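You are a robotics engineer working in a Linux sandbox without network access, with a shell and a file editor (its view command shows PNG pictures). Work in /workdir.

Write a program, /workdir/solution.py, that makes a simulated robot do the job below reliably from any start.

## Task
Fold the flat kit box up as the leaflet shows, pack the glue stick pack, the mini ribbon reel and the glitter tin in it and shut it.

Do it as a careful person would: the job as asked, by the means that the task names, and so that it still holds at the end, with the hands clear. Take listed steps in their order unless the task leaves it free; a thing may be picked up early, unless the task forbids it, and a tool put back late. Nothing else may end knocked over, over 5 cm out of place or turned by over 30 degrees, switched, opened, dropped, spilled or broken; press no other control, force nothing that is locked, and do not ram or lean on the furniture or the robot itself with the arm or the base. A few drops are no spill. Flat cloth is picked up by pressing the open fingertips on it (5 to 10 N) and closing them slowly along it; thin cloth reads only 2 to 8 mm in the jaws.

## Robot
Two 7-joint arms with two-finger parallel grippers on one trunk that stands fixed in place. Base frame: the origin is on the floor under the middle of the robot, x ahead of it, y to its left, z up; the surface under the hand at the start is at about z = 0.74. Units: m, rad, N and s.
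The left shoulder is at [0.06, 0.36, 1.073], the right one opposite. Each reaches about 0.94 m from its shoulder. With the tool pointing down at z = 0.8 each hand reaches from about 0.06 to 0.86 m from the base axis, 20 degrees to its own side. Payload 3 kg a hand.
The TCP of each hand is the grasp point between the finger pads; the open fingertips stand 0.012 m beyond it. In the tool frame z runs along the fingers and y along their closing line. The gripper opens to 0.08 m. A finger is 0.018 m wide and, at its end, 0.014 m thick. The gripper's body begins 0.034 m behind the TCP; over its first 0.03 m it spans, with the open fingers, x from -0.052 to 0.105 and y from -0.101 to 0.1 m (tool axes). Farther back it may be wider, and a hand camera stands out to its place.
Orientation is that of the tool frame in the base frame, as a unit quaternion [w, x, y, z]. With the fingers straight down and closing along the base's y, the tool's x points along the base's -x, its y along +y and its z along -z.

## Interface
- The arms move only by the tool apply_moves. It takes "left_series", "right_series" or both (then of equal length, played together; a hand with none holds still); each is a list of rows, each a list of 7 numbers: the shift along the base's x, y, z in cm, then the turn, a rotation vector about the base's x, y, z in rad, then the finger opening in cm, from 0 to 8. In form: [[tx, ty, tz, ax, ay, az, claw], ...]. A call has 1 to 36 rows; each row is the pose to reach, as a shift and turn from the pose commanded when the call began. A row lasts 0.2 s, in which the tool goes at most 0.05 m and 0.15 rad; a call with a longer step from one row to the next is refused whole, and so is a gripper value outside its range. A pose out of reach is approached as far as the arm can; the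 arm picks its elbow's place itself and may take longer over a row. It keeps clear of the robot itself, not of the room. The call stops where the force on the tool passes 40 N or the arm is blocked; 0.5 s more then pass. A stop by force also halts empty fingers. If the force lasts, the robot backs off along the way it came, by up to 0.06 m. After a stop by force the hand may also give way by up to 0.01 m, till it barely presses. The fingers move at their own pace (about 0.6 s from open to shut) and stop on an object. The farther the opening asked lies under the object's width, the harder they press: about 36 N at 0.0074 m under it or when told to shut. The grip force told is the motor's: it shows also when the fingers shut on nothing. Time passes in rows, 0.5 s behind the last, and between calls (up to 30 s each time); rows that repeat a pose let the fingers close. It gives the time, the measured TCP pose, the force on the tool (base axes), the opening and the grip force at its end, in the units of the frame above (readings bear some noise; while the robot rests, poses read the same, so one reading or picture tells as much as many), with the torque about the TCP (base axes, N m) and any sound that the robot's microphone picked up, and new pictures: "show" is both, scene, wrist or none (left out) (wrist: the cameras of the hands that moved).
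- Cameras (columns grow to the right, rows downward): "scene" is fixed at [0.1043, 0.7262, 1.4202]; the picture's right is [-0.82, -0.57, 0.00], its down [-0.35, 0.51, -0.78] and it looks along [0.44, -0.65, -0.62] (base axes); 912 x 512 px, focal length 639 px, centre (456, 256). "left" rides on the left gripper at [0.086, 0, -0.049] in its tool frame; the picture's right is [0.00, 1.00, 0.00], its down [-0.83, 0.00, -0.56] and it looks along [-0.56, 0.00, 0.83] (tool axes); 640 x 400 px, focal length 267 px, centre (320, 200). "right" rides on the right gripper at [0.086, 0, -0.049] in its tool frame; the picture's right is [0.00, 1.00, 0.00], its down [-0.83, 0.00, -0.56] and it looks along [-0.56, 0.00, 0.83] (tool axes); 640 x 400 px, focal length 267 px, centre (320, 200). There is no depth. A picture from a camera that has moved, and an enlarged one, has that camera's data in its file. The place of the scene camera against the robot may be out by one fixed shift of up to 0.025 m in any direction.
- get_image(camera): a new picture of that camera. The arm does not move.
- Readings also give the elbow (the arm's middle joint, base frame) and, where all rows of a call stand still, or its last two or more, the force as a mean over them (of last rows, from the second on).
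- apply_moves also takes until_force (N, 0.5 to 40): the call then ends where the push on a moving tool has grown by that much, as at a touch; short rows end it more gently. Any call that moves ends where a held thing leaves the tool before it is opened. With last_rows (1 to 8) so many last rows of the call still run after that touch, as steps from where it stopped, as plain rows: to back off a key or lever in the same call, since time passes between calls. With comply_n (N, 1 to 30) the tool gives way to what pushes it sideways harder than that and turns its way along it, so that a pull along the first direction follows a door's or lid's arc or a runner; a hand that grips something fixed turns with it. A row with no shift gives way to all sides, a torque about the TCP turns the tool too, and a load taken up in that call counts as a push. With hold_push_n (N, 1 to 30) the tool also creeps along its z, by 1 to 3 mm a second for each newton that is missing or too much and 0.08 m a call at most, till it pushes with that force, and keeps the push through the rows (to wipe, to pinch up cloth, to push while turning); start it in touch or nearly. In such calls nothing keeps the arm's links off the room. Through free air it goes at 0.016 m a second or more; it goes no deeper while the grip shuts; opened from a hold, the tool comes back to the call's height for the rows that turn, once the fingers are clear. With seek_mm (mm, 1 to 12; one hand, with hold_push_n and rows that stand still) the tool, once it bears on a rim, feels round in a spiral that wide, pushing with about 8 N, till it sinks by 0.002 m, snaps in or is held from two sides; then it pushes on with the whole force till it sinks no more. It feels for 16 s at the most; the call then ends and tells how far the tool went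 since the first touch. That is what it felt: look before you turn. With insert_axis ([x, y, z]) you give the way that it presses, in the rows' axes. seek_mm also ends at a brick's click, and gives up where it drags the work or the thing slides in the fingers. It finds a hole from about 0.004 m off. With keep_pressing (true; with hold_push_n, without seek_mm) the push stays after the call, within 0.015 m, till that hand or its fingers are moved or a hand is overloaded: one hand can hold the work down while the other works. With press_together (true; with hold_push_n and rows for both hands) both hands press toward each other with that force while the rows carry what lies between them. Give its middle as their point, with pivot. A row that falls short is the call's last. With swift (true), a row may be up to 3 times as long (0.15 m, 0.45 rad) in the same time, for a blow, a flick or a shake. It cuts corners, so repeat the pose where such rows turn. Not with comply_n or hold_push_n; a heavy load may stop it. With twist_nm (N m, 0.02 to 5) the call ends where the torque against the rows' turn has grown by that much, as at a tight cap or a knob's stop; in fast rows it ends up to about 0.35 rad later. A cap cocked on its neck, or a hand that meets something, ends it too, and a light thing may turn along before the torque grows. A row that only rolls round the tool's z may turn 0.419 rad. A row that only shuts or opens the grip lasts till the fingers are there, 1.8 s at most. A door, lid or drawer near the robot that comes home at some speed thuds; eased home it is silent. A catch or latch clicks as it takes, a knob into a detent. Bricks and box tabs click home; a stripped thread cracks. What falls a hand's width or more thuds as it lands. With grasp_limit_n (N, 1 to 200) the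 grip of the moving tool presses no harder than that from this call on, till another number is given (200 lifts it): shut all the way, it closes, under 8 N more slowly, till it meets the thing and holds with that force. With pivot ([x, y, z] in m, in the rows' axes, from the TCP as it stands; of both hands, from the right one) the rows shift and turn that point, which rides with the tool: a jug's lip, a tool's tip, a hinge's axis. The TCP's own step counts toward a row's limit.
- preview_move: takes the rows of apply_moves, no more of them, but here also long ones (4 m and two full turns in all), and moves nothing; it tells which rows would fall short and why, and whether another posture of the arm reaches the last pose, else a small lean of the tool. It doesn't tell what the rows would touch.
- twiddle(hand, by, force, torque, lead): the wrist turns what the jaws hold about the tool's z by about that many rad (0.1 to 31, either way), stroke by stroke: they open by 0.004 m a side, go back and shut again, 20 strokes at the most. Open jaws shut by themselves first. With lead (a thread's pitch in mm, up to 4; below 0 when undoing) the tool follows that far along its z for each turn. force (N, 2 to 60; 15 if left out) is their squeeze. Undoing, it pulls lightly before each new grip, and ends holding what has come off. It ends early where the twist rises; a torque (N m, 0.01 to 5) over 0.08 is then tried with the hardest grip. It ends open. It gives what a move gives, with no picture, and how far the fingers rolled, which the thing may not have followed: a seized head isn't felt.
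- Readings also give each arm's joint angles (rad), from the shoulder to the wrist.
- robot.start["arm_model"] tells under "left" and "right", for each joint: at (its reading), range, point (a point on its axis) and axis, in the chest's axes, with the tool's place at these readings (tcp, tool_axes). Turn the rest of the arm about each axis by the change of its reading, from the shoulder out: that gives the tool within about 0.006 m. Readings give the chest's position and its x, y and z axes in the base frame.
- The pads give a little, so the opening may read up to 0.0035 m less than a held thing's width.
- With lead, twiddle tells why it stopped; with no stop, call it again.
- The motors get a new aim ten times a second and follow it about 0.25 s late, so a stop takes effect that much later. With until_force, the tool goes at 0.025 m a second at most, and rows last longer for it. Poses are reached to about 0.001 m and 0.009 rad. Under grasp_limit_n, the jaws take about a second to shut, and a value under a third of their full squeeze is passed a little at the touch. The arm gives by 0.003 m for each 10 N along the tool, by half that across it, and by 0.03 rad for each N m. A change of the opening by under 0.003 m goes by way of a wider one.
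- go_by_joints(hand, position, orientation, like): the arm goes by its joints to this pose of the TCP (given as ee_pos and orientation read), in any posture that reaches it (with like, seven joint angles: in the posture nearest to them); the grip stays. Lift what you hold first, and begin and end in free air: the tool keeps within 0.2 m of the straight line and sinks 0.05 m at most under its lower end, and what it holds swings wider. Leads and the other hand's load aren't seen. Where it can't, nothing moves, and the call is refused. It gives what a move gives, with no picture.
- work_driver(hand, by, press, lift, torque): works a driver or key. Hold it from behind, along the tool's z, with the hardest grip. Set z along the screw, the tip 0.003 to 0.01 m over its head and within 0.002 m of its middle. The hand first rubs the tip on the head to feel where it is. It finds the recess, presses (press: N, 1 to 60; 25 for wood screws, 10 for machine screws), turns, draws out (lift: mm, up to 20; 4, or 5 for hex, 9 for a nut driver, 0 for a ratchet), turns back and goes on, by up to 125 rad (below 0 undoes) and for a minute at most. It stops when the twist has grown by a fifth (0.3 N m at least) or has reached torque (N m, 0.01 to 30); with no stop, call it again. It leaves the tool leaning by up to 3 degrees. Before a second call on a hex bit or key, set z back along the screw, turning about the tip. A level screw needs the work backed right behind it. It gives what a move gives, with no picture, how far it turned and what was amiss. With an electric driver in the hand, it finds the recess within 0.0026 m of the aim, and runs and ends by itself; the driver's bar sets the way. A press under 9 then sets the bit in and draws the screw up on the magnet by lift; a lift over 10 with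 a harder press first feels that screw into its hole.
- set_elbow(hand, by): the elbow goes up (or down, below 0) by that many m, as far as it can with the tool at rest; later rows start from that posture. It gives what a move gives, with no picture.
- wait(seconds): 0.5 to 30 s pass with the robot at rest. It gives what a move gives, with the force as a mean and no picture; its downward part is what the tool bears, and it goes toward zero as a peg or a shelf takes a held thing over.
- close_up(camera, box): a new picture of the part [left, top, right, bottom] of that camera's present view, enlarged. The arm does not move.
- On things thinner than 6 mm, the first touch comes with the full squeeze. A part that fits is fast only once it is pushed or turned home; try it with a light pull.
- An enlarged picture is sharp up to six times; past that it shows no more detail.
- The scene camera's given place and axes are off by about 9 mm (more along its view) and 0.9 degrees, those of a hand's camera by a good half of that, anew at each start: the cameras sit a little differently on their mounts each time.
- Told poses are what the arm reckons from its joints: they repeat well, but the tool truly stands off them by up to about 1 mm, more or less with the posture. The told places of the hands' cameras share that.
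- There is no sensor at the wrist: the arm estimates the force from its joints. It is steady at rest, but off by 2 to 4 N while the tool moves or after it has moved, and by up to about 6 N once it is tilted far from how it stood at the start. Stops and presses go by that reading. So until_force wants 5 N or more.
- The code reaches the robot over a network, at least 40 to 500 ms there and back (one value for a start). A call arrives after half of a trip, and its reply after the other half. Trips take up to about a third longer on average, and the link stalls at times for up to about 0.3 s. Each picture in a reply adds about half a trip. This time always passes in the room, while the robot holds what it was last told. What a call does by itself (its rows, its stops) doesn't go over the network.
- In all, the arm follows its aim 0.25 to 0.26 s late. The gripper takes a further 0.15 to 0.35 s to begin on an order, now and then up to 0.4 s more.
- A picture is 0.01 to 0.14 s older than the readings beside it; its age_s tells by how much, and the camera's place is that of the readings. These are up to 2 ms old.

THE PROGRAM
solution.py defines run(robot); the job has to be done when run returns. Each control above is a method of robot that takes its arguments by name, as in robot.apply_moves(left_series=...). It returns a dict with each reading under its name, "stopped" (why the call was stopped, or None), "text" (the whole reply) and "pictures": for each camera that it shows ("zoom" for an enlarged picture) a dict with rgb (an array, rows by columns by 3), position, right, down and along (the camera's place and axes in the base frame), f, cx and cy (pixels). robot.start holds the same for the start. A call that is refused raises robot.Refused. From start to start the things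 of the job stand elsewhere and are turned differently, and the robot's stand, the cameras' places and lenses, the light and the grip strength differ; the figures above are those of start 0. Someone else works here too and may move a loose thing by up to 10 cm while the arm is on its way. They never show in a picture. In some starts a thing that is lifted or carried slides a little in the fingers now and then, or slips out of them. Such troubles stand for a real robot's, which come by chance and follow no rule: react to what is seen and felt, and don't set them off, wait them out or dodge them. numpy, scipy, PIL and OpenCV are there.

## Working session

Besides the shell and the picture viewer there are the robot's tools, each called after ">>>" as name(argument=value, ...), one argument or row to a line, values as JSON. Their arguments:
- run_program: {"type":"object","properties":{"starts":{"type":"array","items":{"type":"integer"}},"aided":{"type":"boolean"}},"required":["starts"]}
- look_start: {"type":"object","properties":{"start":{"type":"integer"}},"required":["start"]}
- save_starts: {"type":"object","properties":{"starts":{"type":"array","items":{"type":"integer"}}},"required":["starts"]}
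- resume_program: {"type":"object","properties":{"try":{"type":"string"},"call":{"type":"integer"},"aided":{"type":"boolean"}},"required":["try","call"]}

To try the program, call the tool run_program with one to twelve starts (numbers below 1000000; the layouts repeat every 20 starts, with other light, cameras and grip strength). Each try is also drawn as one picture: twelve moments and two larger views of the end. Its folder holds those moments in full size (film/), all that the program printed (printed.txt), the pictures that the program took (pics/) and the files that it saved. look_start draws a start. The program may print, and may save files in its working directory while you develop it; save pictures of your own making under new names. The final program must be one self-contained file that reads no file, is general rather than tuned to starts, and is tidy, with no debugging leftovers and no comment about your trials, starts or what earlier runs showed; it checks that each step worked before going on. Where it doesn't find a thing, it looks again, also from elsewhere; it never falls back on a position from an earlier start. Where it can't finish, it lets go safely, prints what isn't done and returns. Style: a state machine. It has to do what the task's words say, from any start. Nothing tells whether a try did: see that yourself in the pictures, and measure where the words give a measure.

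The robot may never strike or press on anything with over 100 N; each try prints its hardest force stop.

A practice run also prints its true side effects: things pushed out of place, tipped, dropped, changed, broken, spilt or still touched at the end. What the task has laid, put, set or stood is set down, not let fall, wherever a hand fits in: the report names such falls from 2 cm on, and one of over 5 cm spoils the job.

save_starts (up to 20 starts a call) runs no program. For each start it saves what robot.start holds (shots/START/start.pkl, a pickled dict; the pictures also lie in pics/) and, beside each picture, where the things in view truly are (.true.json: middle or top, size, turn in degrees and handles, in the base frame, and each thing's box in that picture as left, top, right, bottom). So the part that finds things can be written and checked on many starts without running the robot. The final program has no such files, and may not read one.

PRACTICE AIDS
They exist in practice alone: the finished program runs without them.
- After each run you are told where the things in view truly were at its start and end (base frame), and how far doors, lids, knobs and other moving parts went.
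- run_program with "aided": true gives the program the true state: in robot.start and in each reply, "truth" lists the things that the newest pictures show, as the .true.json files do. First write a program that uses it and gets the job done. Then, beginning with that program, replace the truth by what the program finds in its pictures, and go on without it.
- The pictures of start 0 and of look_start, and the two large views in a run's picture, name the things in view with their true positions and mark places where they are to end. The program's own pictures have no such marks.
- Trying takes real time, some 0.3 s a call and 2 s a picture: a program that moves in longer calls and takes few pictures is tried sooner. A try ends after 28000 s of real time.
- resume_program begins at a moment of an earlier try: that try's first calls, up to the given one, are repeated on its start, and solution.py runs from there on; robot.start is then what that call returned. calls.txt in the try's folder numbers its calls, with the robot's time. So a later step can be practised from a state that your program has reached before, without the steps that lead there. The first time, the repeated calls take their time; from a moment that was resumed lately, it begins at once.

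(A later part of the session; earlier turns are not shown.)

>>> run_program(
  starts=[46,50,56,40,43,44,48,49,52,53],
  aided=true,
)

```text
start 46: the program ran to its end; ended at 856 s after 385 calls; force stops 0; side effects: none; picture: runs/092_start46/film.png
truly, at the start (base frame, m): flat kit box middle [0.409, 0.144, 0.741], turned -22.0 degrees; glue stick pack middle [0.528, -0.144, 0.752], turned -172.0 degrees; flat kit box inside top [0.409, 0.146, 0.743], turned -22.0 degrees; mini ribbon reel middle [0.558, -0.292, 0.753], turned -161.0 degrees; glitter tin middle [0.508, -0.22, 0.753], turned 174.0 degrees; purple t-shirt middle [0.782, -0.255, 0.776], its own corners (two of the hem, then the upper outer ends) [[0.783, -0.175, 0.742], [0.793, -0.247, 0.742], [0.69, -0.302, 0.741], [0.865, -0.2, 0.741]], the middle of its top edge [0.769, -0.337, 0.745], 19% lying open; order tray middle [0.533, -0.219, 0.746], turned -176.0 degrees; flat kit box right back ear middle [0.549, 0.199, 0.741], turned to 0.0 degrees (shut 90.0, open 0.0); flat kit box right side middle [0.51, 0.103, 0.741], turned to 0.0 degrees (shut 90.0, open 0.0); flat kit box back wall middle [0.448, 0.241, 0.741], turned to -0.0 degrees (shut 90.0, open 0.0); flat kit box right lid wing middle [0.578, 0.298, 0.741], turned to 0.0 degrees (shut 90.0, open 0.0); box leaflet middle [0.797, 0.138, 0.873], turned -84.0 degrees; flat kit box lid middle [0.485, 0.333, 0.741], turned to 0.0 degrees (shut 90.0, open 0.0); flat kit box right front ear middle [0.469, 0.004, 0.741], turned to -0.0 degrees (shut 90.0, open 0.0); flat kit box front wall middle [0.369, 0.048, 0.741], turned to -0.0 degrees (shut 90.0, open 0.0); flat kit box left back ear middle [0.347, 0.281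, 0.741], turned to 0.0 degrees (shut 90.0, open 0.0)
truly, at the end (base frame, m): flat kit box middle [0.448, 0.257, 0.741], turned 0.0 degrees; flat kit box wall top middle [0.448, 0.178, 0.787], turned to 87.6 degrees (shut 90.0, open 0.0); flat kit box front wall middle [0.448, 0.175, 0.764], turned to 89.4 degrees (shut 90.0, open 0.0); flat kit box lid flap middle [0.448, 0.186, 0.768], turned to 85.2 degrees (shut 90.0, open 0.0); flat kit box inner wall middle [0.448, 0.182, 0.765], turned to 92.9 degrees (shut 90.0, open 0.0); flat kit box lid middle [0.448, 0.264, 0.786], turned to 92.8 degrees (shut 90.0, open 0.0); flat kit box left lid wing middle [0.366, 0.261, 0.769], turned to 87.5 degrees (shut 90.0, open 0.0); flat kit box right lid wing middle [0.531, 0.261, 0.769], turned to 89.1 degrees (shut 90.0, open 0.0); flat kit box left side middle [0.362, 0.257, 0.764], turned to 89.1 degrees (shut 90.0, open 0.0); flat kit box right side middle [0.535, 0.257, 0.764], turned to 89.1 degrees (shut 90.0, open 0.0); flat kit box back wall middle [0.448, 0.339, 0.764], turned to 87.2 degrees (shut 90.0, open 0.0); box leaflet middle [0.797, 0.138, 0.873], turned -84.0 degrees; order tray middle [0.533, -0.219, 0.746], turned -176.0 degrees; orange t-shirt middle [0.778, 0.575, 0.776], its own corners (two of the hem, then the upper outer ends) [[0.777, 0.496, 0.742], [0.767, 0.568, 0.742], [0.87, 0.623, 0.741], [0.695, 0.52, 0.741]], the middle of its top edge [0.791, 0.658, 0.745], 20% lying open
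truly, parts that move: flat kit box right back ear turns from 90 (shut) to 0 (open) degrees: 0 at the start, -19.6 to 164.5 on the way, 89.5 at the end; flat kit box right side turns from 90 (shut) to 0 (open) degrees: 0 at the start, 0 to 144 on the way, 89.1 at the end; flat kit box back wall turns from 90 (shut) to 0 (open) degrees: -0 at the start, -1.6 to 90.6 on the way, 87.2 at the end; flat kit box right lid wing turns from 90 (shut) to 0 (open) degrees: 0 at the start, 0 to 171.6 on the way, 89.1 at the end; flat kit box lid turns from 90 (shut) to 0 (open) degrees: 0 at the start, -0.5 to 92.9 on the way, 92.8 at the end; flat kit box right front ear turns from 90 (shut) to 0 (open) degrees: -0 at the start, -19.6 to 166 on the way, 89.6 at the end; flat kit box front wall turns from 90 (shut) to 0 (open) degrees: -0 at the start, -0.1 to 90.7 on the way, 89.4 at the end; flat kit box left back ear turns from 90 (shut) to 0 (open) degrees: 0 at the start, -16 to 164.6 on the way, 89.5 at the end

start 50: the program ran to its end; ended at 821 s after 393 calls; force stops 2, the hardest at 40 N; side effects: none; picture: runs/092_start50/film.png
truly, at the start (base frame, m): flat kit box middle [0.451, 0.236, 0.741], turned 16.0 degrees; glue stick pack middle [0.589, -0.079, 0.752], turned 83.0 degrees; flat kit box inside top [0.451, 0.238, 0.743], turned 16.0 degrees; mini ribbon reel middle [0.438, -0.071, 0.753], turned 94.0 degrees; glitter tin middle [0.52, -0.041, 0.753], turned 69.0 degrees; flat kit box right back ear middle [0.527, 0.366, 0.741], turned to 0.0 degrees (shut 90.0, open 0.0); flat kit box right lid wing middle [0.489, 0.462, 0.741], turned to 0.0 degrees (shut 90.0, open 0.0); flat kit box right side middle [0.556, 0.267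, 0.741], turned to 0.0 degrees (shut 90.0, open 0.0); purple t-shirt middle [0.782, -0.155, 0.776], its own corners (two of the hem, then the upper outer ends) [[0.782, -0.075, 0.742], [0.793, -0.147, 0.742], [0.69, -0.202, 0.741], [0.865, -0.1, 0.741]], the middle of its top edge [0.769, -0.237, 0.745], 19% lying open; flat kit box back wall middle [0.422, 0.337, 0.741], turned to -0.0 degrees (shut 90.0, open 0.0); flat kit box lid middle [0.394, 0.432, 0.741], turned to 0.0 degrees (shut 90.0, open 0.0); box leaflet middle [0.786, 0.278, 0.873], turned -89.0 degrees; order tray middle [0.516, -0.065, 0.746], turned 79.0 degrees; flat kit box right front ear middle [0.586, 0.164, 0.741], turned to -0.0 degrees (shut 90.0, open 0.0); flat kit box lid flap middle [0.368, 0.522, 0.741], turned to 0.0 degrees (shut 90.0, open 0.0); flat kit box left back ear middle [0.318, 0.306, 0.741], turned to 0.0 degrees (shut 90.0, open 0.0)
truly, at the end (base frame, m): flat kit box middle [0.451, 0.265, 0.741], turned -3.0 degrees; flat kit box wall top middle [0.447, 0.187, 0.787], turned to 84.9 degrees (shut 90.0, open 0.0); flat kit box lid flap middle [0.447, 0.195, 0.78], turned to 91.3 degrees (shut 90.0, open 0.0); flat kit box front wall middle [0.446, 0.184, 0.764], turned to 89.4 degrees (shut 90.0, open 0.0); flat kit box lid middle [0.451, 0.272, 0.792], turned to 87.1 degrees (shut 90.0, open 0.0); flat kit box right lid wing middle [0.55, 0.264, 0.795], turned to -9.6 degrees (shut 90.0, open 0.0); flat kit box left lid wing middle [0.369, 0.272, 0.775], turned to 89.4 degrees (shut 90.0, open 0.0); flat kit box left side middle [0.364, 0.27, 0.764], turned to 89.1 degrees (shut 90.0, open 0.0); flat kit box right side middle [0.538, 0.261, 0.764], turned to 88.9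 degrees (shut 90.0, open 0.0); order tray middle [0.516, -0.065, 0.746], turned 79.0 degrees; flat kit box back wall middle [0.455, 0.347, 0.764], turned to 88.5 degrees (shut 90.0, open 0.0); box leaflet middle [0.786, 0.278, 0.873], turned -89.0 degrees; orange t-shirt middle [0.778, 0.675, 0.776], its own corners (two of the hem, then the upper outer ends) [[0.777, 0.596, 0.742], [0.767, 0.668, 0.742], [0.87, 0.723, 0.741], [0.695, 0.62, 0.741]], the middle of its top edge [0.791, 0.758, 0.745], 20% lying open
truly, parts that move: flat kit box right back ear turns from 90 (shut) to 0 (open) degrees: 0 at the start, -16.2 to 168.4 on the way, 90.8 at the end; flat kit box right lid wing turns from 90 (shut) to 0 (open) degrees: 0 at the start, -17 to 0.2 on the way, -9.6 at the end; flat kit box right side turns from 90 (shut) to 0 (open) degrees: 0 at the start, 0 to 142.6 on the way, 88.9 at the end; flat kit box back wall turns from 90 (shut) to 0 (open) degrees: -0 at the start, -1.6 to 90.6 on the way, 88.5 at the end; flat kit box lid turns from 90 (shut) to 0 (open) degrees: 0 at the start, -1.7 to 91.3 on the way, 87.1 at the end; flat kit box right front ear turns from 90 (shut) to 0 (open) degrees: -0 at the start, -16.3 to 165.3 on the way, 89.6 at the end; flat kit box lid flap turns from 90 (shut) to 0 (open) degrees: 0 at the start, 0 to 100.7 on the way, 91.3 at the end; flat kit box left back ear turns from 90 (shut) to 0 (open) degrees: 0 at the start, -23 to 163.4 on the way, 89.5 at the end

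start 56: the program ran to its end; ended at 733 s after 379 calls; force stops 1, the hardest at 40 N; side effects: none; picture: runs/092_start56/film.png
truly, at the start (base frame, m): flat kit box middle [0.566, 0.186, 0.741], turned -19.0 degrees; glue stick pack middle [0.634, -0.172, 0.752], turned 111.0 degrees; flat kit box inside top [0.566, 0.188, 0.743], turned -19.0 degrees; mini ribbon reel middle [0.496, -0.235, 0.753], turned 122.0 degrees; glitter tin middle [0.555, -0.17, 0.753], turned 97.0 degrees; flat kit box back wall middle [0.6, 0.285, 0.741], turned to -0.0 degrees (shut 90.0, open 0.0); flat kit box left side middle [0.462, 0.222, 0.741], turned to 0.0 degrees (shut 90.0, open 0.0); flat kit box left back ear middle [0.496, 0.32, 0.741], turned to 0.0 degrees (shut 90.0, open 0.0); flat kit box right side middle [0.669, 0.151, 0.741], turned to 0.0 degrees (shut 90.0, open 0.0); flat kit box front wall middle [0.532, 0.088, 0.741], turned to -0.0 degrees (shut 90.0, open 0.0); flat kit box right back ear middle [0.702, 0.249, 0.741], turned to 0.0 degrees (shut 90.0, open 0.0); order tray middle [0.562, -0.194, 0.746], turned 107.0 degrees; flat kit box lid middle [0.632, 0.378, 0.741], turned to 0.0 degrees (shut 90.0, open 0.0); flat kit box left front ear middle [0.428, 0.121, 0.741], turned to -0.0 degrees (shut 90.0, open 0.0); flat kit box wall top middle [0.523, 0.063, 0.741], turned to -0.0 degrees (shut 90.0, open 0.0); flat kit box left lid wing middle [0.539, 0.413, 0.741], turned to 0.0 degrees (shut 90.0, open 0.0)
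truly, at the end (base frame, m): flat kit box wall top middle [0.501, 0.126, 0.787], turned to 90.1 degrees (shut 90.0, open 0.0); flat kit box front wall middle [0.501, 0.122, 0.764], turned to 89.4 degrees (shut 90.0, open 0.0); flat kit box lid flap middle [0.501, 0.134, 0.768], turned to 86.2 degrees (shut 90.0, open 0.0); flat kit box inner wall middle [0.501, 0.129, 0.764], turned to 89.3 degrees (shut 90.0, open 0.0); flat kit box lid middle [0.501, 0.211, 0.786], turned to 92.9 degrees (shut 90.0, open 0.0); flat kit box left lid wing middle [0.419, 0.209, 0.769], turned to 88.2 degrees (shut 90.0, open 0.0); flat kit box right lid wing middle [0.584, 0.208, 0.769], turned to 88.9 degrees (shut 90.0, open 0.0); flat kit box left side middle [0.414, 0.205, 0.764], turned to 89.3 degrees (shut 90.0, open 0.0); flat kit box right side middle [0.588, 0.204, 0.764], turned to 89.3 degrees (shut 90.0, open 0.0); flat kit box back wall middle [0.502, 0.287, 0.764], turned to 87.2 degrees (shut 90.0, open 0.0); order tray middle [0.562, -0.194, 0.746], turned 107.0 degrees; box leaflet middle [0.909, 0.156, 0.873], turned -102.0 degrees
truly, parts that move: flat kit box back wall turns from 90 (shut) to 0 (open) degrees: -0 at the start, -1.6 to 90.6 on the way, 87.2 at the end; flat kit box left side turns from 90 (shut) to 0 (open) degrees: 0 at the start, 0 to 142.7 on the way, 89.3 at the end; flat kit box left back ear turns from 90 (shut) to 0 (open) degrees: 0 at the start, -16.6 to 166.2 on the way, 89.3 at the end; flat kit box right side turns from 90 (shut) to 0 (open) degrees: 0 at the start, 0 to 142.5 on the way, 89.3 at the end; flat kit box front wall turns from 90 (shut) to 0 (open) degrees: -0 at the start, -0 to 92.7 on the way, 89.4 at the end; flat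 kit box right back ear turns from 90 (shut) to 0 (open) degrees: 0 at the start, -16.2 to 167.8 on the way, 89.3 at the end; flat kit box lid turns from 90 (shut) to 0 (open) degrees: 0 at the start, -1 to 93 on the way, 92.9 at the end; flat kit box left front ear turns from 90 (shut) to 0 (open) degrees: -0 at the start, -16.7 to 166.1 on the way, 89.6 at the end

start 40: the program ran to its end; ended at 890 s after 396 calls; force stops 1, the hardest at 40 N; side effects: none; picture: runs/092_start40/film.png
truly, at the start (base frame, m): flat kit box middle [0.576, 0.163, 0.741], turned -14.0 degrees; glue stick pack middle [0.434, -0.227, 0.752], turned -50.0 degrees; flat kit box inside top [0.576, 0.165, 0.743], turned -14.0 degrees; mini ribbon reel middle [0.544, -0.123, 0.753], turned -39.0 degrees; glitter tin middle [0.51, -0.203, 0.753], turned -64.0 degrees; flat kit box back wall middle [0.601, 0.264, 0.741], turned to -0.0 degrees (shut 90.0, open 0.0); flat kit box right back ear middle [0.706, 0.237, 0.741], turned to 0.0 degrees (shut 90.0, open 0.0); flat kit box lid middle [0.625, 0.36, 0.741], turned to 0.0 degrees (shut 90.0, open 0.0); flat kit box right side middle [0.682, 0.137, 0.741], turned to 0.0 degrees (shut 90.0, open 0.0); flat kit box left back ear middle [0.495, 0.29, 0.741], turned to 0.0 degrees (shut 90.0, open 0.0); flat kit box right lid wing middle [0.722, 0.339, 0.741], turned to 0.0 degrees (shut 90.0, open 0.0); flat kit box left side middle [0.47, 0.189, 0.741], turned to 0.0 degrees (shut 90.0, open 0.0); order tray middle [0.495, -0.183, 0.746], turned -54.0 degrees; flat kit box left lid wing middle [0.529, 0.387, 0.741], turned to 0.0 degrees (shut 90.0, open 0.0); flat kit box front wall middle [0.55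, 0.062, 0.741], turned to -0.0 degrees (shut 90.0, open 0.0); flat kit box lid flap middle [0.647, 0.452, 0.741], turned to 0.0 degrees (shut 90.0, open 0.0)
truly, at the end (base frame, m): flat kit box middle [0.451, 0.253, 0.741], turned 0.0 degrees; flat kit box wall top middle [0.45, 0.175, 0.787], turned to 89.1 degrees (shut 90.0, open 0.0); flat kit box front wall middle [0.45, 0.172, 0.764], turned to 89.4 degrees (shut 90.0, open 0.0); flat kit box lid flap middle [0.45, 0.183, 0.768], turned to 85.1 degrees (shut 90.0, open 0.0); flat kit box inner wall middle [0.45, 0.178, 0.764], turned to 91.4 degrees (shut 90.0, open 0.0); flat kit box lid middle [0.451, 0.261, 0.786], turned to 93.0 degrees (shut 90.0, open 0.0); flat kit box right lid wing middle [0.533, 0.257, 0.769], turned to 90.3 degrees (shut 90.0, open 0.0); flat kit box left lid wing middle [0.368, 0.258, 0.769], turned to 87.5 degrees (shut 90.0, open 0.0); flat kit box right side middle [0.538, 0.253, 0.764], turned to 89.2 degrees (shut 90.0, open 0.0); flat kit box left side middle [0.364, 0.254, 0.764], turned to 89.2 degrees (shut 90.0, open 0.0); flat kit box back wall middle [0.451, 0.336, 0.764], turned to 87.2 degrees (shut 90.0, open 0.0); flat kit box left back ear middle [0.39, 0.332, 0.764], turned to 89.3 degrees (shut 90.0, open 0.0); order tray middle [0.495, -0.183, 0.746], turned -54.0 degrees; box leaflet middle [0.874, 0.09, 0.873], turned -77.0 degrees
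truly, parts that move: flat kit box back wall turns from 90 (shut) to 0 (open) degrees: -0 at the start, -1.7 to 90.6 on the way, 87.2 at the end; flat kit box right back ear turns from 90 (shut) to 0 (open) degrees: 0 at the start, -16.3 to 166.4 on the way, 89.3 at the end; flat kit box lid turns from 90 (shut) to 0 (open) degrees: 0 at the start, -2.4 to 93 on the way, 93 at the end; flat kit box right side turns from 90 (shut) to 0 (open) degrees: 0 at the start, 0 to 142.5 on the way, 89.2 at the end; flat kit box left back ear turns from 90 (shut) to 0 (open) degrees: 0 at the start, -21 to 167.3 on the way, 89.3 at the end; flat kit box right lid wing turns from 90 (shut) to 0 (open) degrees: 0 at the start, 0 to 172 on the way, 90.3 at the end; flat kit box left side turns from 90 (shut) to 0 (open) degrees: 0 at the start, 0 to 144.6 on the way, 89.2 at the end; flat kit box left lid wing turns from 90 (shut) to 0 (open) degrees: 0 at the start, 0 to 166.3 on the way, 87.5 at the end

start 43: the program ran to its end; ended at 595 s after 334 calls; force stops 3, the hardest at 40 N; side effects: none; picture: runs/092_start43/film.png
truly, at the start (base frame, m): flat kit box middle [0.448, 0.187, 0.741], turned 24.0 degrees; glue stick pack middle [0.555, -0.166, 0.752], turned 68.0 degrees; flat kit box inside top [0.448, 0.188, 0.743], turned 24.0 degrees; mini ribbon reel middle [0.412, -0.117, 0.753], turned 79.0 degrees; glitter tin middle [0.499, -0.11, 0.753], turned 54.0 degrees; flat kit box right side middle [0.548, 0.231, 0.741], turned to 0.0 degrees (shut 90.0, open 0.0); flat kit box right back ear middle [0.506, 0.326, 0.741], turned to 0.0 degrees (shut 90.0, open 0.0); flat kit box right front ear middle [0.591, 0.133, 0.741],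 turned to -0.0 degrees (shut 90.0, open 0.0); flat kit box back wall middle [0.406, 0.282, 0.741], turned to -0.0 degrees (shut 90.0, open 0.0); box leaflet middle [0.786, 0.303, 0.873], turned -74.0 degrees; flat kit box front wall middle [0.491, 0.091, 0.741], turned to -0.0 degrees (shut 90.0, open 0.0); flat kit box wall top middle [0.501, 0.068, 0.741], turned to -0.0 degrees (shut 90.0, open 0.0); flat kit box right lid wing middle [0.456, 0.415, 0.741], turned to 0.0 degrees (shut 90.0, open 0.0); purple t-shirt middle [0.782, -0.155, 0.776], its own corners (two of the hem, then the upper outer ends) [[0.782, -0.075, 0.742], [0.793, -0.147, 0.742], [0.69, -0.202, 0.741], [0.865, -0.1, 0.741]], the middle of its top edge [0.769, -0.237, 0.745], 19% lying open; order tray middle [0.488, -0.133, 0.746], turned 64.0 degrees; flat kit box inner wall middle [0.511, 0.044, 0.741], turned to -0.0 degrees (shut 90.0, open 0.0)
truly, at the end (base frame, m): flat kit box middle [0.44, 0.242, 0.741], turned 0.0 degrees; glue stick pack middle [0.555, -0.166, 0.752], turned 68.0 degrees; flat kit box inside top [0.44, 0.244, 0.743], turned 0.0 degrees; mini ribbon reel middle [0.412, -0.117, 0.753], turned 79.0 degrees; glitter tin middle [0.499, -0.11, 0.753], turned 54.0 degrees; flat kit box wall top middle [0.441, 0.129, 0.777], turned to 48.8 degrees (shut 90.0, open 0.0); flat kit box inner wall middle [0.441, 0.149, 0.79], turned to 60.4 degrees (shut 90.0, open 0.0); flat kit box lid flap middle [0.438, 0.522, 0.813], turned to 45.9 degrees (shut 90.0, open 0.0); flat kit box front wall middle [0.441, 0.144, 0.757], turned to 44.8 degrees (shut 90.0, open 0.0); flat kit box left front ear middle [0.376, 0.161, 0.77], turned to 86.6 degrees (shut 90.0, open 0.0);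 flat kit box right front ear middle [0.506, 0.162, 0.771], turned to 86.4 degrees (shut 90.0, open 0.0); order tray middle [0.488, -0.133, 0.746], turned 64.0 degrees; flat kit box lid middle [0.439, 0.441, 0.773], turned to 6.9 degrees (shut 90.0, open 0.0); flat kit box left side middle [0.348, 0.241, 0.763], turned to 75.4 degrees (shut 90.0, open 0.0); flat kit box left lid wing middle [0.34, 0.443, 0.774], turned to 0.1 degrees (shut 90.0, open 0.0); flat kit box right lid wing middle [0.538, 0.444, 0.774], turned to 0.8 degrees (shut 90.0, open 0.0)
truly, parts that move: flat kit box right side turns from 90 (shut) to 0 (open) degrees: 0 at the start, 0 to 143.1 on the way, 74.1 at the end; flat kit box right back ear turns from 90 (shut) to 0 (open) degrees: 0 at the start, -17.5 to 168.5 on the way, 89.5 at the end; flat kit box right front ear turns from 90 (shut) to 0 (open) degrees: -0 at the start, -17.5 to 165.2 on the way, 86.4 at the end; flat kit box back wall turns from 90 (shut) to 0 (open) degrees: -0 at the start, -1.7 to 14.2 on the way, 10.7 at the end; flat kit box front wall turns from 90 (shut) to 0 (open) degrees: -0 at the start, -0.2 to 90.7 on the way, 44.8 at the end; flat kit box wall top turns from 90 (shut) to 0 (open) degrees: -0 at the start, -0 to 91 on the way, 48.8 at the end; flat kit box right lid wing turns from 90 (shut) to 0 (open) degrees: 0 at the start, 0 to 0.8 on the way, 0.8 at the end; flat kit box inner wall turns from 90 (shut) to 0 (open) degrees: -0 at the start, -0 to 115.6 on the way, 60.4 at the end

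start 44: the program ran to its end; ended at 1048 s after 518 calls; force stops 3, the hardest at 44 N; side effects: none; picture: runs/092_start44/film.png
truly, at the start (base frame, m): flat kit box middle [0.465, 0.021, 0.741], turned 2.0 degrees; glue stick pack middle [0.405, -0.395, 0.752], turned -7.0 degrees; flat kit box inside top [0.465, 0.023, 0.743], turned 2.0 degrees; mini ribbon reel middle [0.413, -0.244, 0.753], turned 4.0 degrees; glitter tin middle [0.443, -0.326, 0.753], turned -21.0 degrees; box leaflet middle [0.721, -0.017, 0.873], turned -103.0 degrees; order tray middle [0.419, -0.321, 0.746], turned -11.0 degrees; flat kit box right side middle [0.574, 0.024, 0.741], turned to 0.0 degrees (shut 90.0, open 0.0); flat kit box right front ear middle [0.578, -0.082, 0.741], turned to -0.0 degrees (shut 90.0, open 0.0); flat kit box right back ear middle [0.571, 0.128, 0.741], turned to 0.0 degrees (shut 90.0, open 0.0); flat kit box front wall middle [0.469, -0.083, 0.741], turned to -0.0 degrees (shut 90.0, open 0.0); flat kit box back wall middle [0.462, 0.125, 0.741], turned to -0.0 degrees (shut 90.0, open 0.0); flat kit box wall top middle [0.47, -0.109, 0.741], turned to -0.0 degrees (shut 90.0, open 0.0); flat kit box inner wall middle [0.47, -0.135, 0.741], turned to -0.0 degrees (shut 90.0, open 0.0); flat kit box right lid wing middle [0.558, 0.23, 0.741], turned to 0.0 degrees (shut 90.0, open 0.0); flat kit box left side middle [0.356, 0.017, 0.741], turned to 0.0 degrees (shut 90.0, open 0.0)
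truly, at the end (base frame, m): flat kit box middle [0.443, 0.092, 0.742], turned -1.0 degrees; glue stick pack middle [0.415, 0.103, 0.752], turned 89.0 degrees; flat kit box inside top [0.443, 0.094, 0.743], turned -1.0 degrees; mini ribbon reel middle [0.482, 0.072, 0.752], turned 3.0 degrees; glitter tin middle [0.485, 0.127, 0.752], turned -8.0 degrees; flat kit box wall top middle [0.442, 0.014, 0.787], turned to 77.4 degrees (shut 90.0, open 0.0); flat kit box front wall middle [0.442, 0.01, 0.764], turned to 89.5 degrees (shut 90.0, open 0.0); flat kit box inner wall middle [0.442, 0.017, 0.766], turned to 101.5 degrees (shut 90.0, open 0.0); flat kit box right side middle [0.53, 0.09, 0.764], turned to 88.7 degrees (shut 90.0, open 0.0); flat kit box left side middle [0.356, 0.094, 0.764], turned to 88.7 degrees (shut 90.0, open 0.0); flat kit box lid flap middle [0.449, 0.361, 0.818], turned to 63.4 degrees (shut 90.0, open 0.0); flat kit box right back ear middle [0.507, 0.168, 0.765], turned to 91.6 degrees (shut 90.0, open 0.0); flat kit box left back ear middle [0.383, 0.174, 0.765], turned to 84.3 degrees (shut 90.0, open 0.0); box leaflet middle [0.721, -0.017, 0.873], turned -103.0 degrees; flat kit box back wall middle [0.446, 0.196, 0.742], turned to -0.0 degrees (shut 90.0, open 0.0); order tray middle [0.419, -0.321, 0.746], turned -11.0 degrees
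truly, parts that move: flat kit box right side turns from 90 (shut) to 0 (open) degrees: 0 at the start, 0 to 142.7 on the way, 88.7 at the end; flat kit box right front ear turns from 90 (shut) to 0 (open) degrees: -0 at the start, -16.5 to 166.3 on the way, 89.6 at the end; flat kit box right back ear turns from 90 (shut) to 0 (open) degrees: 0 at the start, -16.5 to 169.3 on the way, 91.6 at the end; flat kit box front wall turns from 90 (shut) to 0 (open) degrees: -0 at the start, -0 to 91.4 on the way, 89.5 at the end; flat kit box back wall turns from 90 (shut) to 0 (open) degrees: -0 at the start, -1.6 to 2.3 on the way, -0 at the end; flat kit box wall top turns from 90 (shut) to 0 (open) degrees: -0 at the start, -0 to 85.1 on the way, 77.4 at the end; flat kit box inner wall turns from 90 (shut) to 0 (open) degrees: -0 at the start, -0 to 120.7 on the way, 101.5 at the end; flat kit box right lid wing turns from 90 (shut) to 0 (open) degrees: 0 at the start, 0 to 172 on the way, 89.5 at the end

start 48: the program ran to its end; ended at 965 s after 444 calls; force stops 1, the hardest at 40 N; side effects: none; picture: runs/092_start48/film.png
truly, at the start (base frame, m): flat kit box middle [0.389, 0.14, 0.741], turned -34.0 degrees; glue stick pack middle [0.549, -0.263, 0.752], turned 130.0 degrees; flat kit box inside top [0.39, 0.141, 0.743], turned -34.0 degrees; mini ribbon reel middle [0.439, -0.368, 0.753], turned 141.0 degrees; glitter tin middle [0.474, -0.287, 0.753], turned 116.0 degrees; order tray middle [0.488, -0.307, 0.746], turned 126.0 degrees; flat kit box right side middle [0.48, 0.079, 0.741], turned to 0.0 degrees (shut 90.0, open 0.0); flat kit box right front ear middle [0.42, -0.009, 0.741], turned to -0.0 degrees (shut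 90.0, open 0.0); flat kit box right back ear middle [0.538, 0.165, 0.741], turned to 0.0 degrees (shut 90.0, open 0.0); flat kit box front wall middle [0.331, 0.054, 0.741], turned to -0.0 degrees (shut 90.0, open 0.0); flat kit box wall top middle [0.316, 0.032, 0.741], turned to -0.0 degrees (shut 90.0, open 0.0); flat kit box inner wall middle [0.302, 0.011, 0.741], turned to -0.0 degrees (shut 90.0, open 0.0); flat kit box back wall middle [0.448, 0.226, 0.741], turned to -0.0 degrees (shut 90.0, open 0.0); box leaflet middle [0.787, 0.055, 0.873], turned -101.0 degrees; flat kit box right lid wing middle [0.587, 0.255, 0.741], turned to 0.0 degrees (shut 90.0, open 0.0); flat kit box left side middle [0.299, 0.201, 0.741], turned to 0.0 degrees (shut 90.0, open 0.0)
truly, at the end (base frame, m): flat kit box wall top middle [0.448, 0.176, 0.787], turned to 88.3 degrees (shut 90.0, open 0.0); flat kit box front wall middle [0.448, 0.173, 0.764], turned to 89.4 degrees (shut 90.0, open 0.0); flat kit box lid flap middle [0.447, 0.184, 0.768], turned to 85.1 degrees (shut 90.0, open 0.0); flat kit box inner wall middle [0.447, 0.179, 0.765], turned to 92.2 degrees (shut 90.0, open 0.0); flat kit box lid middle [0.447, 0.262, 0.786], turned to 92.9 degrees (shut 90.0, open 0.0); flat kit box right lid wing middle [0.53, 0.26, 0.769], turned to 87.8 degrees (shut 90.0, open 0.0); flat kit box left lid wing middle [0.365, 0.258, 0.769], turned to 89.3 degrees (shut 90.0, open 0.0); flat kit box right side middle [0.534, 0.255, 0.764], turned to 89.2 degrees (shut 90.0, open 0.0); flat kit box left side middle [0.36, 0.254, 0.764], turned to 89.2 degrees (shut 90.0, open 0.0); flat kit box back wall middle [0.446, 0.337, 0.764], turned to 87.2 degrees (shut 90.0, open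 0.0); box leaflet middle [0.787, 0.055, 0.873], turned -101.0 degrees; orange t-shirt middle [0.778, 0.525, 0.776], its own corners (two of the hem, then the upper outer ends) [[0.777, 0.446, 0.742], [0.767, 0.518, 0.742], [0.87, 0.573, 0.741], [0.695, 0.47, 0.741]], the middle of its top edge [0.791, 0.608, 0.745], 20% lying open; order tray middle [0.488, -0.307, 0.746], turned 126.0 degrees
truly, parts that move: flat kit box right side turns from 90 (shut) to 0 (open) degrees: 0 at the start, 0 to 142.8 on the way, 89.2 at the end; flat kit box right front ear turns from 90 (shut) to 0 (open) degrees: -0 at the start, -17 to 166.7 on the way, 89.6 at the end; flat kit box right back ear turns from 90 (shut) to 0 (open) degrees: 0 at the start, -17 to 162.9 on the way, 89.4 at the end; flat kit box front wall turns from 90 (shut) to 0 (open) degrees: -0 at the start, -0.1 to 91.7 on the way, 89.4 at the end; flat kit box wall top turns from 90 (shut) to 0 (open) degrees: -0 at the start, -0 to 88.3 on the way, 88.3 at the end; flat kit box inner wall turns from 90 (shut) to 0 (open) degrees: -0 at the start, -0 to 118.6 on the way, 92.2 at the end; flat kit box back wall turns from 90 (shut) to 0 (open) degrees: -0 at the start, -1.6 to 90.6 on the way, 87.2 at the end; flat kit box right lid wing turns from 90 (shut) to 0 (open) degrees: 0 at the start, 0 to 167.6 on the way, 87.8 at the end

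start 49: the program ran to its end; ended at 801 s after 423 calls; force stops 0; side effects: none; picture: runs/092_start49/film.png
truly, at the start (base frame, m): flat kit box middle [0.578, 0.288, 0.741], turned 3.0 degrees; glue stick pack middle [0.552, -0.142, 0.752], turned -19.0 degrees; flat kit box inside top [0.578, 0.29, 0.743], turned 3.0 degrees; mini ribbon reel middle [0.593, 0.004, 0.753], turned -8.0 degrees; glitter tin middle [0.605, -0.082, 0.753], turned -33.0 degrees; order tray middle [0.582, -0.073, 0.746], turned -23.0 degrees; flat kit box back wall middle [0.573, 0.392, 0.741], turned to -0.0 degrees (shut 90.0, open 0.0); flat kit box left back ear middle [0.464, 0.386, 0.741], turned to 0.0 degrees (shut 90.0, open 0.0); flat kit box left side middle [0.469, 0.282, 0.741], turned to 0.0 degrees (shut 90.0, open 0.0); flat kit box lid middle [0.568, 0.491, 0.741], turned to 0.0 degrees (shut 90.0, open 0.0); flat kit box left lid wing middle [0.468, 0.489, 0.741], turned to 0.0 degrees (shut 90.0, open 0.0); flat kit box right back ear middle [0.681, 0.397, 0.741], turned to 0.0 degrees (shut 90.0, open 0.0); flat kit box right side middle [0.687, 0.294, 0.741], turned to 0.0 degrees (shut 90.0, open 0.0); flat kit box right lid wing middle [0.667, 0.499, 0.741], turned to 0.0 degrees (shut 90.0, open 0.0); flat kit box front wall middle [0.583, 0.184, 0.741], turned to -0.0 degrees (shut 90.0, open 0.0); flat kit box left front ear middle [0.475, 0.176, 0.741], turned to -0.0 degrees (shut 90.0, open 0.0)
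truly, at the end (base frame, m): flat kit box wall top middle [0.45, 0.174, 0.787], turned to 88.6 degrees (shut 90.0, open 0.0); flat kit box front wall middle [0.449, 0.171, 0.764], turned to 89.4 degrees (shut 90.0, open 0.0); flat kit box lid flap middle [0.45, 0.182, 0.768], turned to 85.1 degrees (shut 90.0, open 0.0); flat kit box inner wall middle [0.45, 0.178, 0.765], turned to 92.0 degrees (shut 90.0, open 0.0); flat kit box lid middle [0.454, 0.26, 0.786], turned to 92.9 degrees (shut 90.0, open 0.0); flat kit box right lid wing middle [0.536, 0.253, 0.769], turned to 89.2 degrees (shut 90.0, open 0.0); flat kit box right side middle [0.54, 0.249, 0.764], turned to 89.2 degrees (shut 90.0, open 0.0); flat kit box left side middle [0.366, 0.257, 0.764], turned to 89.2 degrees (shut 90.0, open 0.0); flat kit box back wall middle [0.457, 0.335, 0.764], turned to 87.2 degrees (shut 90.0, open 0.0); order tray middle [0.582, -0.073, 0.746], turned -23.0 degrees
truly, parts that move: flat kit box back wall turns from 90 (shut) to 0 (open) degrees: -0 at the start, -2.4 to 90.5 on the way, 87.2 at the end; flat kit box left back ear turns from 90 (shut) to 0 (open) degrees: 0 at the start, -21.5 to 168.1 on the way, 89.6 at the end; flat kit box left side turns from 90 (shut) to 0 (open) degrees: 0 at the start, 0 to 144.7 on the way, 89.2 at the end; flat kit box lid turns from 90 (shut) to 0 (open) degrees: 0 at the start, -2.1 to 92.9 on the way, 92.9 at the end; flat kit box left lid wing turns from 90 (shut) to 0 (open) degrees: 0 at the start, 0 to 171.4 on the way, 88.2 at the end; flat kit box right back ear turns from 90 (shut) to 0 (open) degrees: 0 at the start, -17.5 to 168.6 on the way, 89.6 at the end; flat kit box right side turns from 90 (shut) to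 0 (open) degrees: 0 at the start, 0 to 143.1 on the way, 89.2 at the end; flat kit box right lid wing turns from 90 (shut) to 0 (open) degrees: 0 at the start, 0 to 172 on the way, 89.2 at the end

start 52: the program ran to its end; ended at 805 s after 419 calls; force stops 0; side effects: none; picture: runs/092_start52/film.png
truly, at the start (base frame, m): flat kit box middle [0.407, 0.204, 0.741], turned -27.0 degrees; glue stick pack middle [0.375, -0.204, 0.752], turned -88.0 degrees; flat kit box inside top [0.408, 0.205, 0.743], turned -27.0 degrees; mini ribbon reel middle [0.526, -0.188, 0.753], turned -77.0 degrees; glitter tin middle [0.449, -0.231, 0.753], turned -102.0 degrees; box leaflet middle [0.737, 0.092, 0.873], turned -90.0 degrees; flat kit box right back ear middle [0.551, 0.246, 0.741], turned to 0.0 degrees (shut 90.0, open 0.0); flat kit box right lid wing middle [0.59, 0.342, 0.741], turned to 0.0 degrees (shut 90.0, open 0.0); flat kit box right side middle [0.504, 0.154, 0.741], turned to 0.0 degrees (shut 90.0, open 0.0); order tray middle [0.45, -0.206, 0.746], turned -92.0 degrees; flat kit box back wall middle [0.455, 0.297, 0.741], turned to -0.0 degrees (shut 90.0, open 0.0); flat kit box lid middle [0.5, 0.385, 0.741], turned to 0.0 degrees (shut 90.0, open 0.0); flat kit box right front ear middle [0.455, 0.059, 0.741], turned to -0.0 degrees (shut 90.0, open 0.0); flat kit box lid flap middle [0.544, 0.469, 0.741], turned to 0.0 degrees (shut 90.0, open 0.0); flat kit box left back ear middle [0.358, 0.346, 0.741], turned to 0.0 degrees (shut 90.0, open 0.0); flat kit box left lid wing middle [0.413, 0.433, 0.741], turned to 0.0 degrees (shut 90.0, open 0.0)
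truly, at the end (base frame, m): flat kit box wall top middle [0.448, 0.18, 0.787], turned to 88.6 degrees (shut 90.0, open 0.0); flat kit box front wall middle [0.448, 0.176, 0.764], turned to 89.4 degrees (shut 90.0, open 0.0); flat kit box lid flap middle [0.448, 0.187, 0.768], turned to 85.2 degrees (shut 90.0, open 0.0); flat kit box inner wall middle [0.448, 0.183, 0.765], turned to 91.9 degrees (shut 90.0, open 0.0); flat kit box lid middle [0.449, 0.265, 0.786], turned to 92.9 degrees (shut 90.0, open 0.0); flat kit box left lid wing middle [0.366, 0.263, 0.769], turned to 87.5 degrees (shut 90.0, open 0.0); flat kit box right lid wing middle [0.531, 0.262, 0.769], turned to 88.7 degrees (shut 90.0, open 0.0); flat kit box left side middle [0.362, 0.259, 0.764], turned to 89.2 degrees (shut 90.0, open 0.0); flat kit box right side middle [0.535, 0.257, 0.764], turned to 89.2 degrees (shut 90.0, open 0.0); flat kit box back wall middle [0.449, 0.341, 0.764], turned to 87.2 degrees (shut 90.0, open 0.0); box leaflet middle [0.737, 0.092, 0.873], turned -90.0 degrees; order tray middle [0.45, -0.206, 0.746], turned -92.0 degrees; orange t-shirt middle [0.778, 0.575, 0.776], its own corners (two of the hem, then the upper outer ends) [[0.778, 0.495, 0.742], [0.767, 0.568, 0.742], [0.87, 0.622, 0.741], [0.695, 0.52, 0.741]], the middle of its top edge [0.791, 0.657, 0.745], 20% lying open
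truly, parts that move: flat kit box right back ear turns from 90 (shut) to 0 (open) degrees: 0 at the start, -18.3 to 165.5 on the way, 89.3 at the end; flat kit box right lid wing turns from 90 (shut) to 0 (open) degrees: 0 at the start, 0 to 172 on the way, 88.7 at the end; flat kit box right side turns from 90 (shut) to 0 (open) degrees: 0 at the start, 0 to 143.4 on the way, 89.2 at the end; flat kit box back wall turns from 90 (shut) to 0 (open) degrees: -0 at the start, -1.7 to 90.6 on the way, 87.2 at the end; flat kit box lid turns from 90 (shut) to 0 (open) degrees: 0 at the start, -2.7 to 92.9 on the way, 92.9 at the end; flat kit box right front ear turns from 90 (shut) to 0 (open) degrees: -0 at the start, -18.3 to 166.8 on the way, 89.6 at the end; flat kit box lid flap turns from 90 (shut) to 0 (open) degrees: 0 at the start, 0 to 101.9 on the way, 85.2 at the end; flat kit box left back ear turns from 90 (shut) to 0 (open) degrees: 0 at the start, -16 to 165.7 on the way, 89.3 at the end

start 53: the program ran to its end; ended at 918 s after 413 calls; force stops 1, the hardest at 40 N; side effects: none; picture: runs/092_start53/film.png
truly, at the start (base frame, m): flat kit box middle [0.499, 0.187, 0.741], turned -36.0 degrees; glue stick pack middle [0.663, -0.064, 0.752], turned -178.0 degrees; flat kit box inside top [0.5, 0.188, 0.743], turned -36.0 degrees; mini ribbon reel middle [0.678, -0.214, 0.753], turned -167.0 degrees; glitter tin middle [0.635, -0.138, 0.753], turned 168.0 degrees; flat kit box lid middle [0.618, 0.352, 0.741], turned to 0.0 degrees (shut 90.0, open 0.0); flat kit box back wall middle [0.56, 0.271, 0.741], turned to -0.0 degrees (shut 90.0, open 0.0); flat kit box left lid wing middle [0.539, 0.412, 0.741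], turned to 0.0 degrees (shut 90.0, open 0.0); flat kit box lid flap middle [0.673, 0.429, 0.741], turned to 0.0 degrees (shut 90.0, open 0.0); flat kit box right lid wing middle [0.7, 0.296, 0.741], turned to 0.0 degrees (shut 90.0, open 0.0); flat kit box left back ear middle [0.471, 0.334, 0.741], turned to 0.0 degrees (shut 90.0, open 0.0); flat kit box right back ear middle [0.648, 0.207, 0.741], turned to 0.0 degrees (shut 90.0, open 0.0); flat kit box left side middle [0.41, 0.25, 0.741], turned to 0.0 degrees (shut 90.0, open 0.0); flat kit box right side middle [0.588, 0.123, 0.741], turned to 0.0 degrees (shut 90.0, open 0.0); order tray middle [0.66, -0.139, 0.746], turned 178.0 degrees; flat kit box front wall middle [0.438, 0.102, 0.741], turned to -0.0 degrees (shut 90.0, open 0.0)
truly, at the end (base frame, m): flat kit box wall top middle [0.457, 0.17, 0.787], turned to 89.4 degrees (shut 90.0, open 0.0); flat kit box front wall middle [0.457, 0.166, 0.764], turned to 89.4 degrees (shut 90.0, open 0.0); flat kit box lid flap middle [0.457, 0.177, 0.768], turned to 85.1 degrees (shut 90.0, open 0.0); flat kit box inner wall middle [0.457, 0.173, 0.764], turned to 91.2 degrees (shut 90.0, open 0.0); flat kit box lid middle [0.458, 0.255, 0.786], turned to 92.9 degrees (shut 90.0, open 0.0); flat kit box left lid wing middle [0.376, 0.253, 0.769], turned to 90.0 degrees (shut 90.0, open 0.0); flat kit box right lid wing middle [0.54, 0.251, 0.769], turned to 90.2 degrees (shut 90.0, open 0.0); flat kit box left side middle [0.371, 0.249, 0.764], turned to 89.2 degrees (shut 90.0, open 0.0); flat kit box right side middle [0.545, 0.247, 0.764], turned to 89.2 degrees (shut 90.0, open 0.0); flat kit box back wall middle [0.459, 0.331, 0.764], turned to 87.2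 degrees (shut 90.0, open 0.0); order tray middle [0.66, -0.139, 0.746], turned 178.0 degrees
truly, parts that move: flat kit box lid turns from 90 (shut) to 0 (open) degrees: 0 at the start, -1.9 to 92.9 on the way, 92.9 at the end; flat kit box back wall turns from 90 (shut) to 0 (open) degrees: -0 at the start, -1.6 to 90.6 on the way, 87.2 at the end; flat kit box left lid wing turns from 90 (shut) to 0 (open) degrees: 0 at the start, 0 to 172 on the way, 90 at the end; flat kit box lid flap turns from 90 (shut) to 0 (open) degrees: 0 at the start, 0 to 99.2 on the way, 85.1 at the end; flat kit box right lid wing turns from 90 (shut) to 0 (open) degrees: 0 at the start, 0 to 172 on the way, 90.2 at the end; flat kit box left back ear turns from 90 (shut) to 0 (open) degrees: 0 at the start, -17.4 to 165.5 on the way, 89.4 at the end; flat kit box right back ear turns from 90 (shut) to 0 (open) degrees: 0 at the start, -16.2 to 168.6 on the way, 89.4 at the end; flat kit box left side turns from 90 (shut) to 0 (open) degrees: 0 at the start, 0 to 143 on the way, 89.2 at the end
letting go: a move was cut short (out of reach)
```

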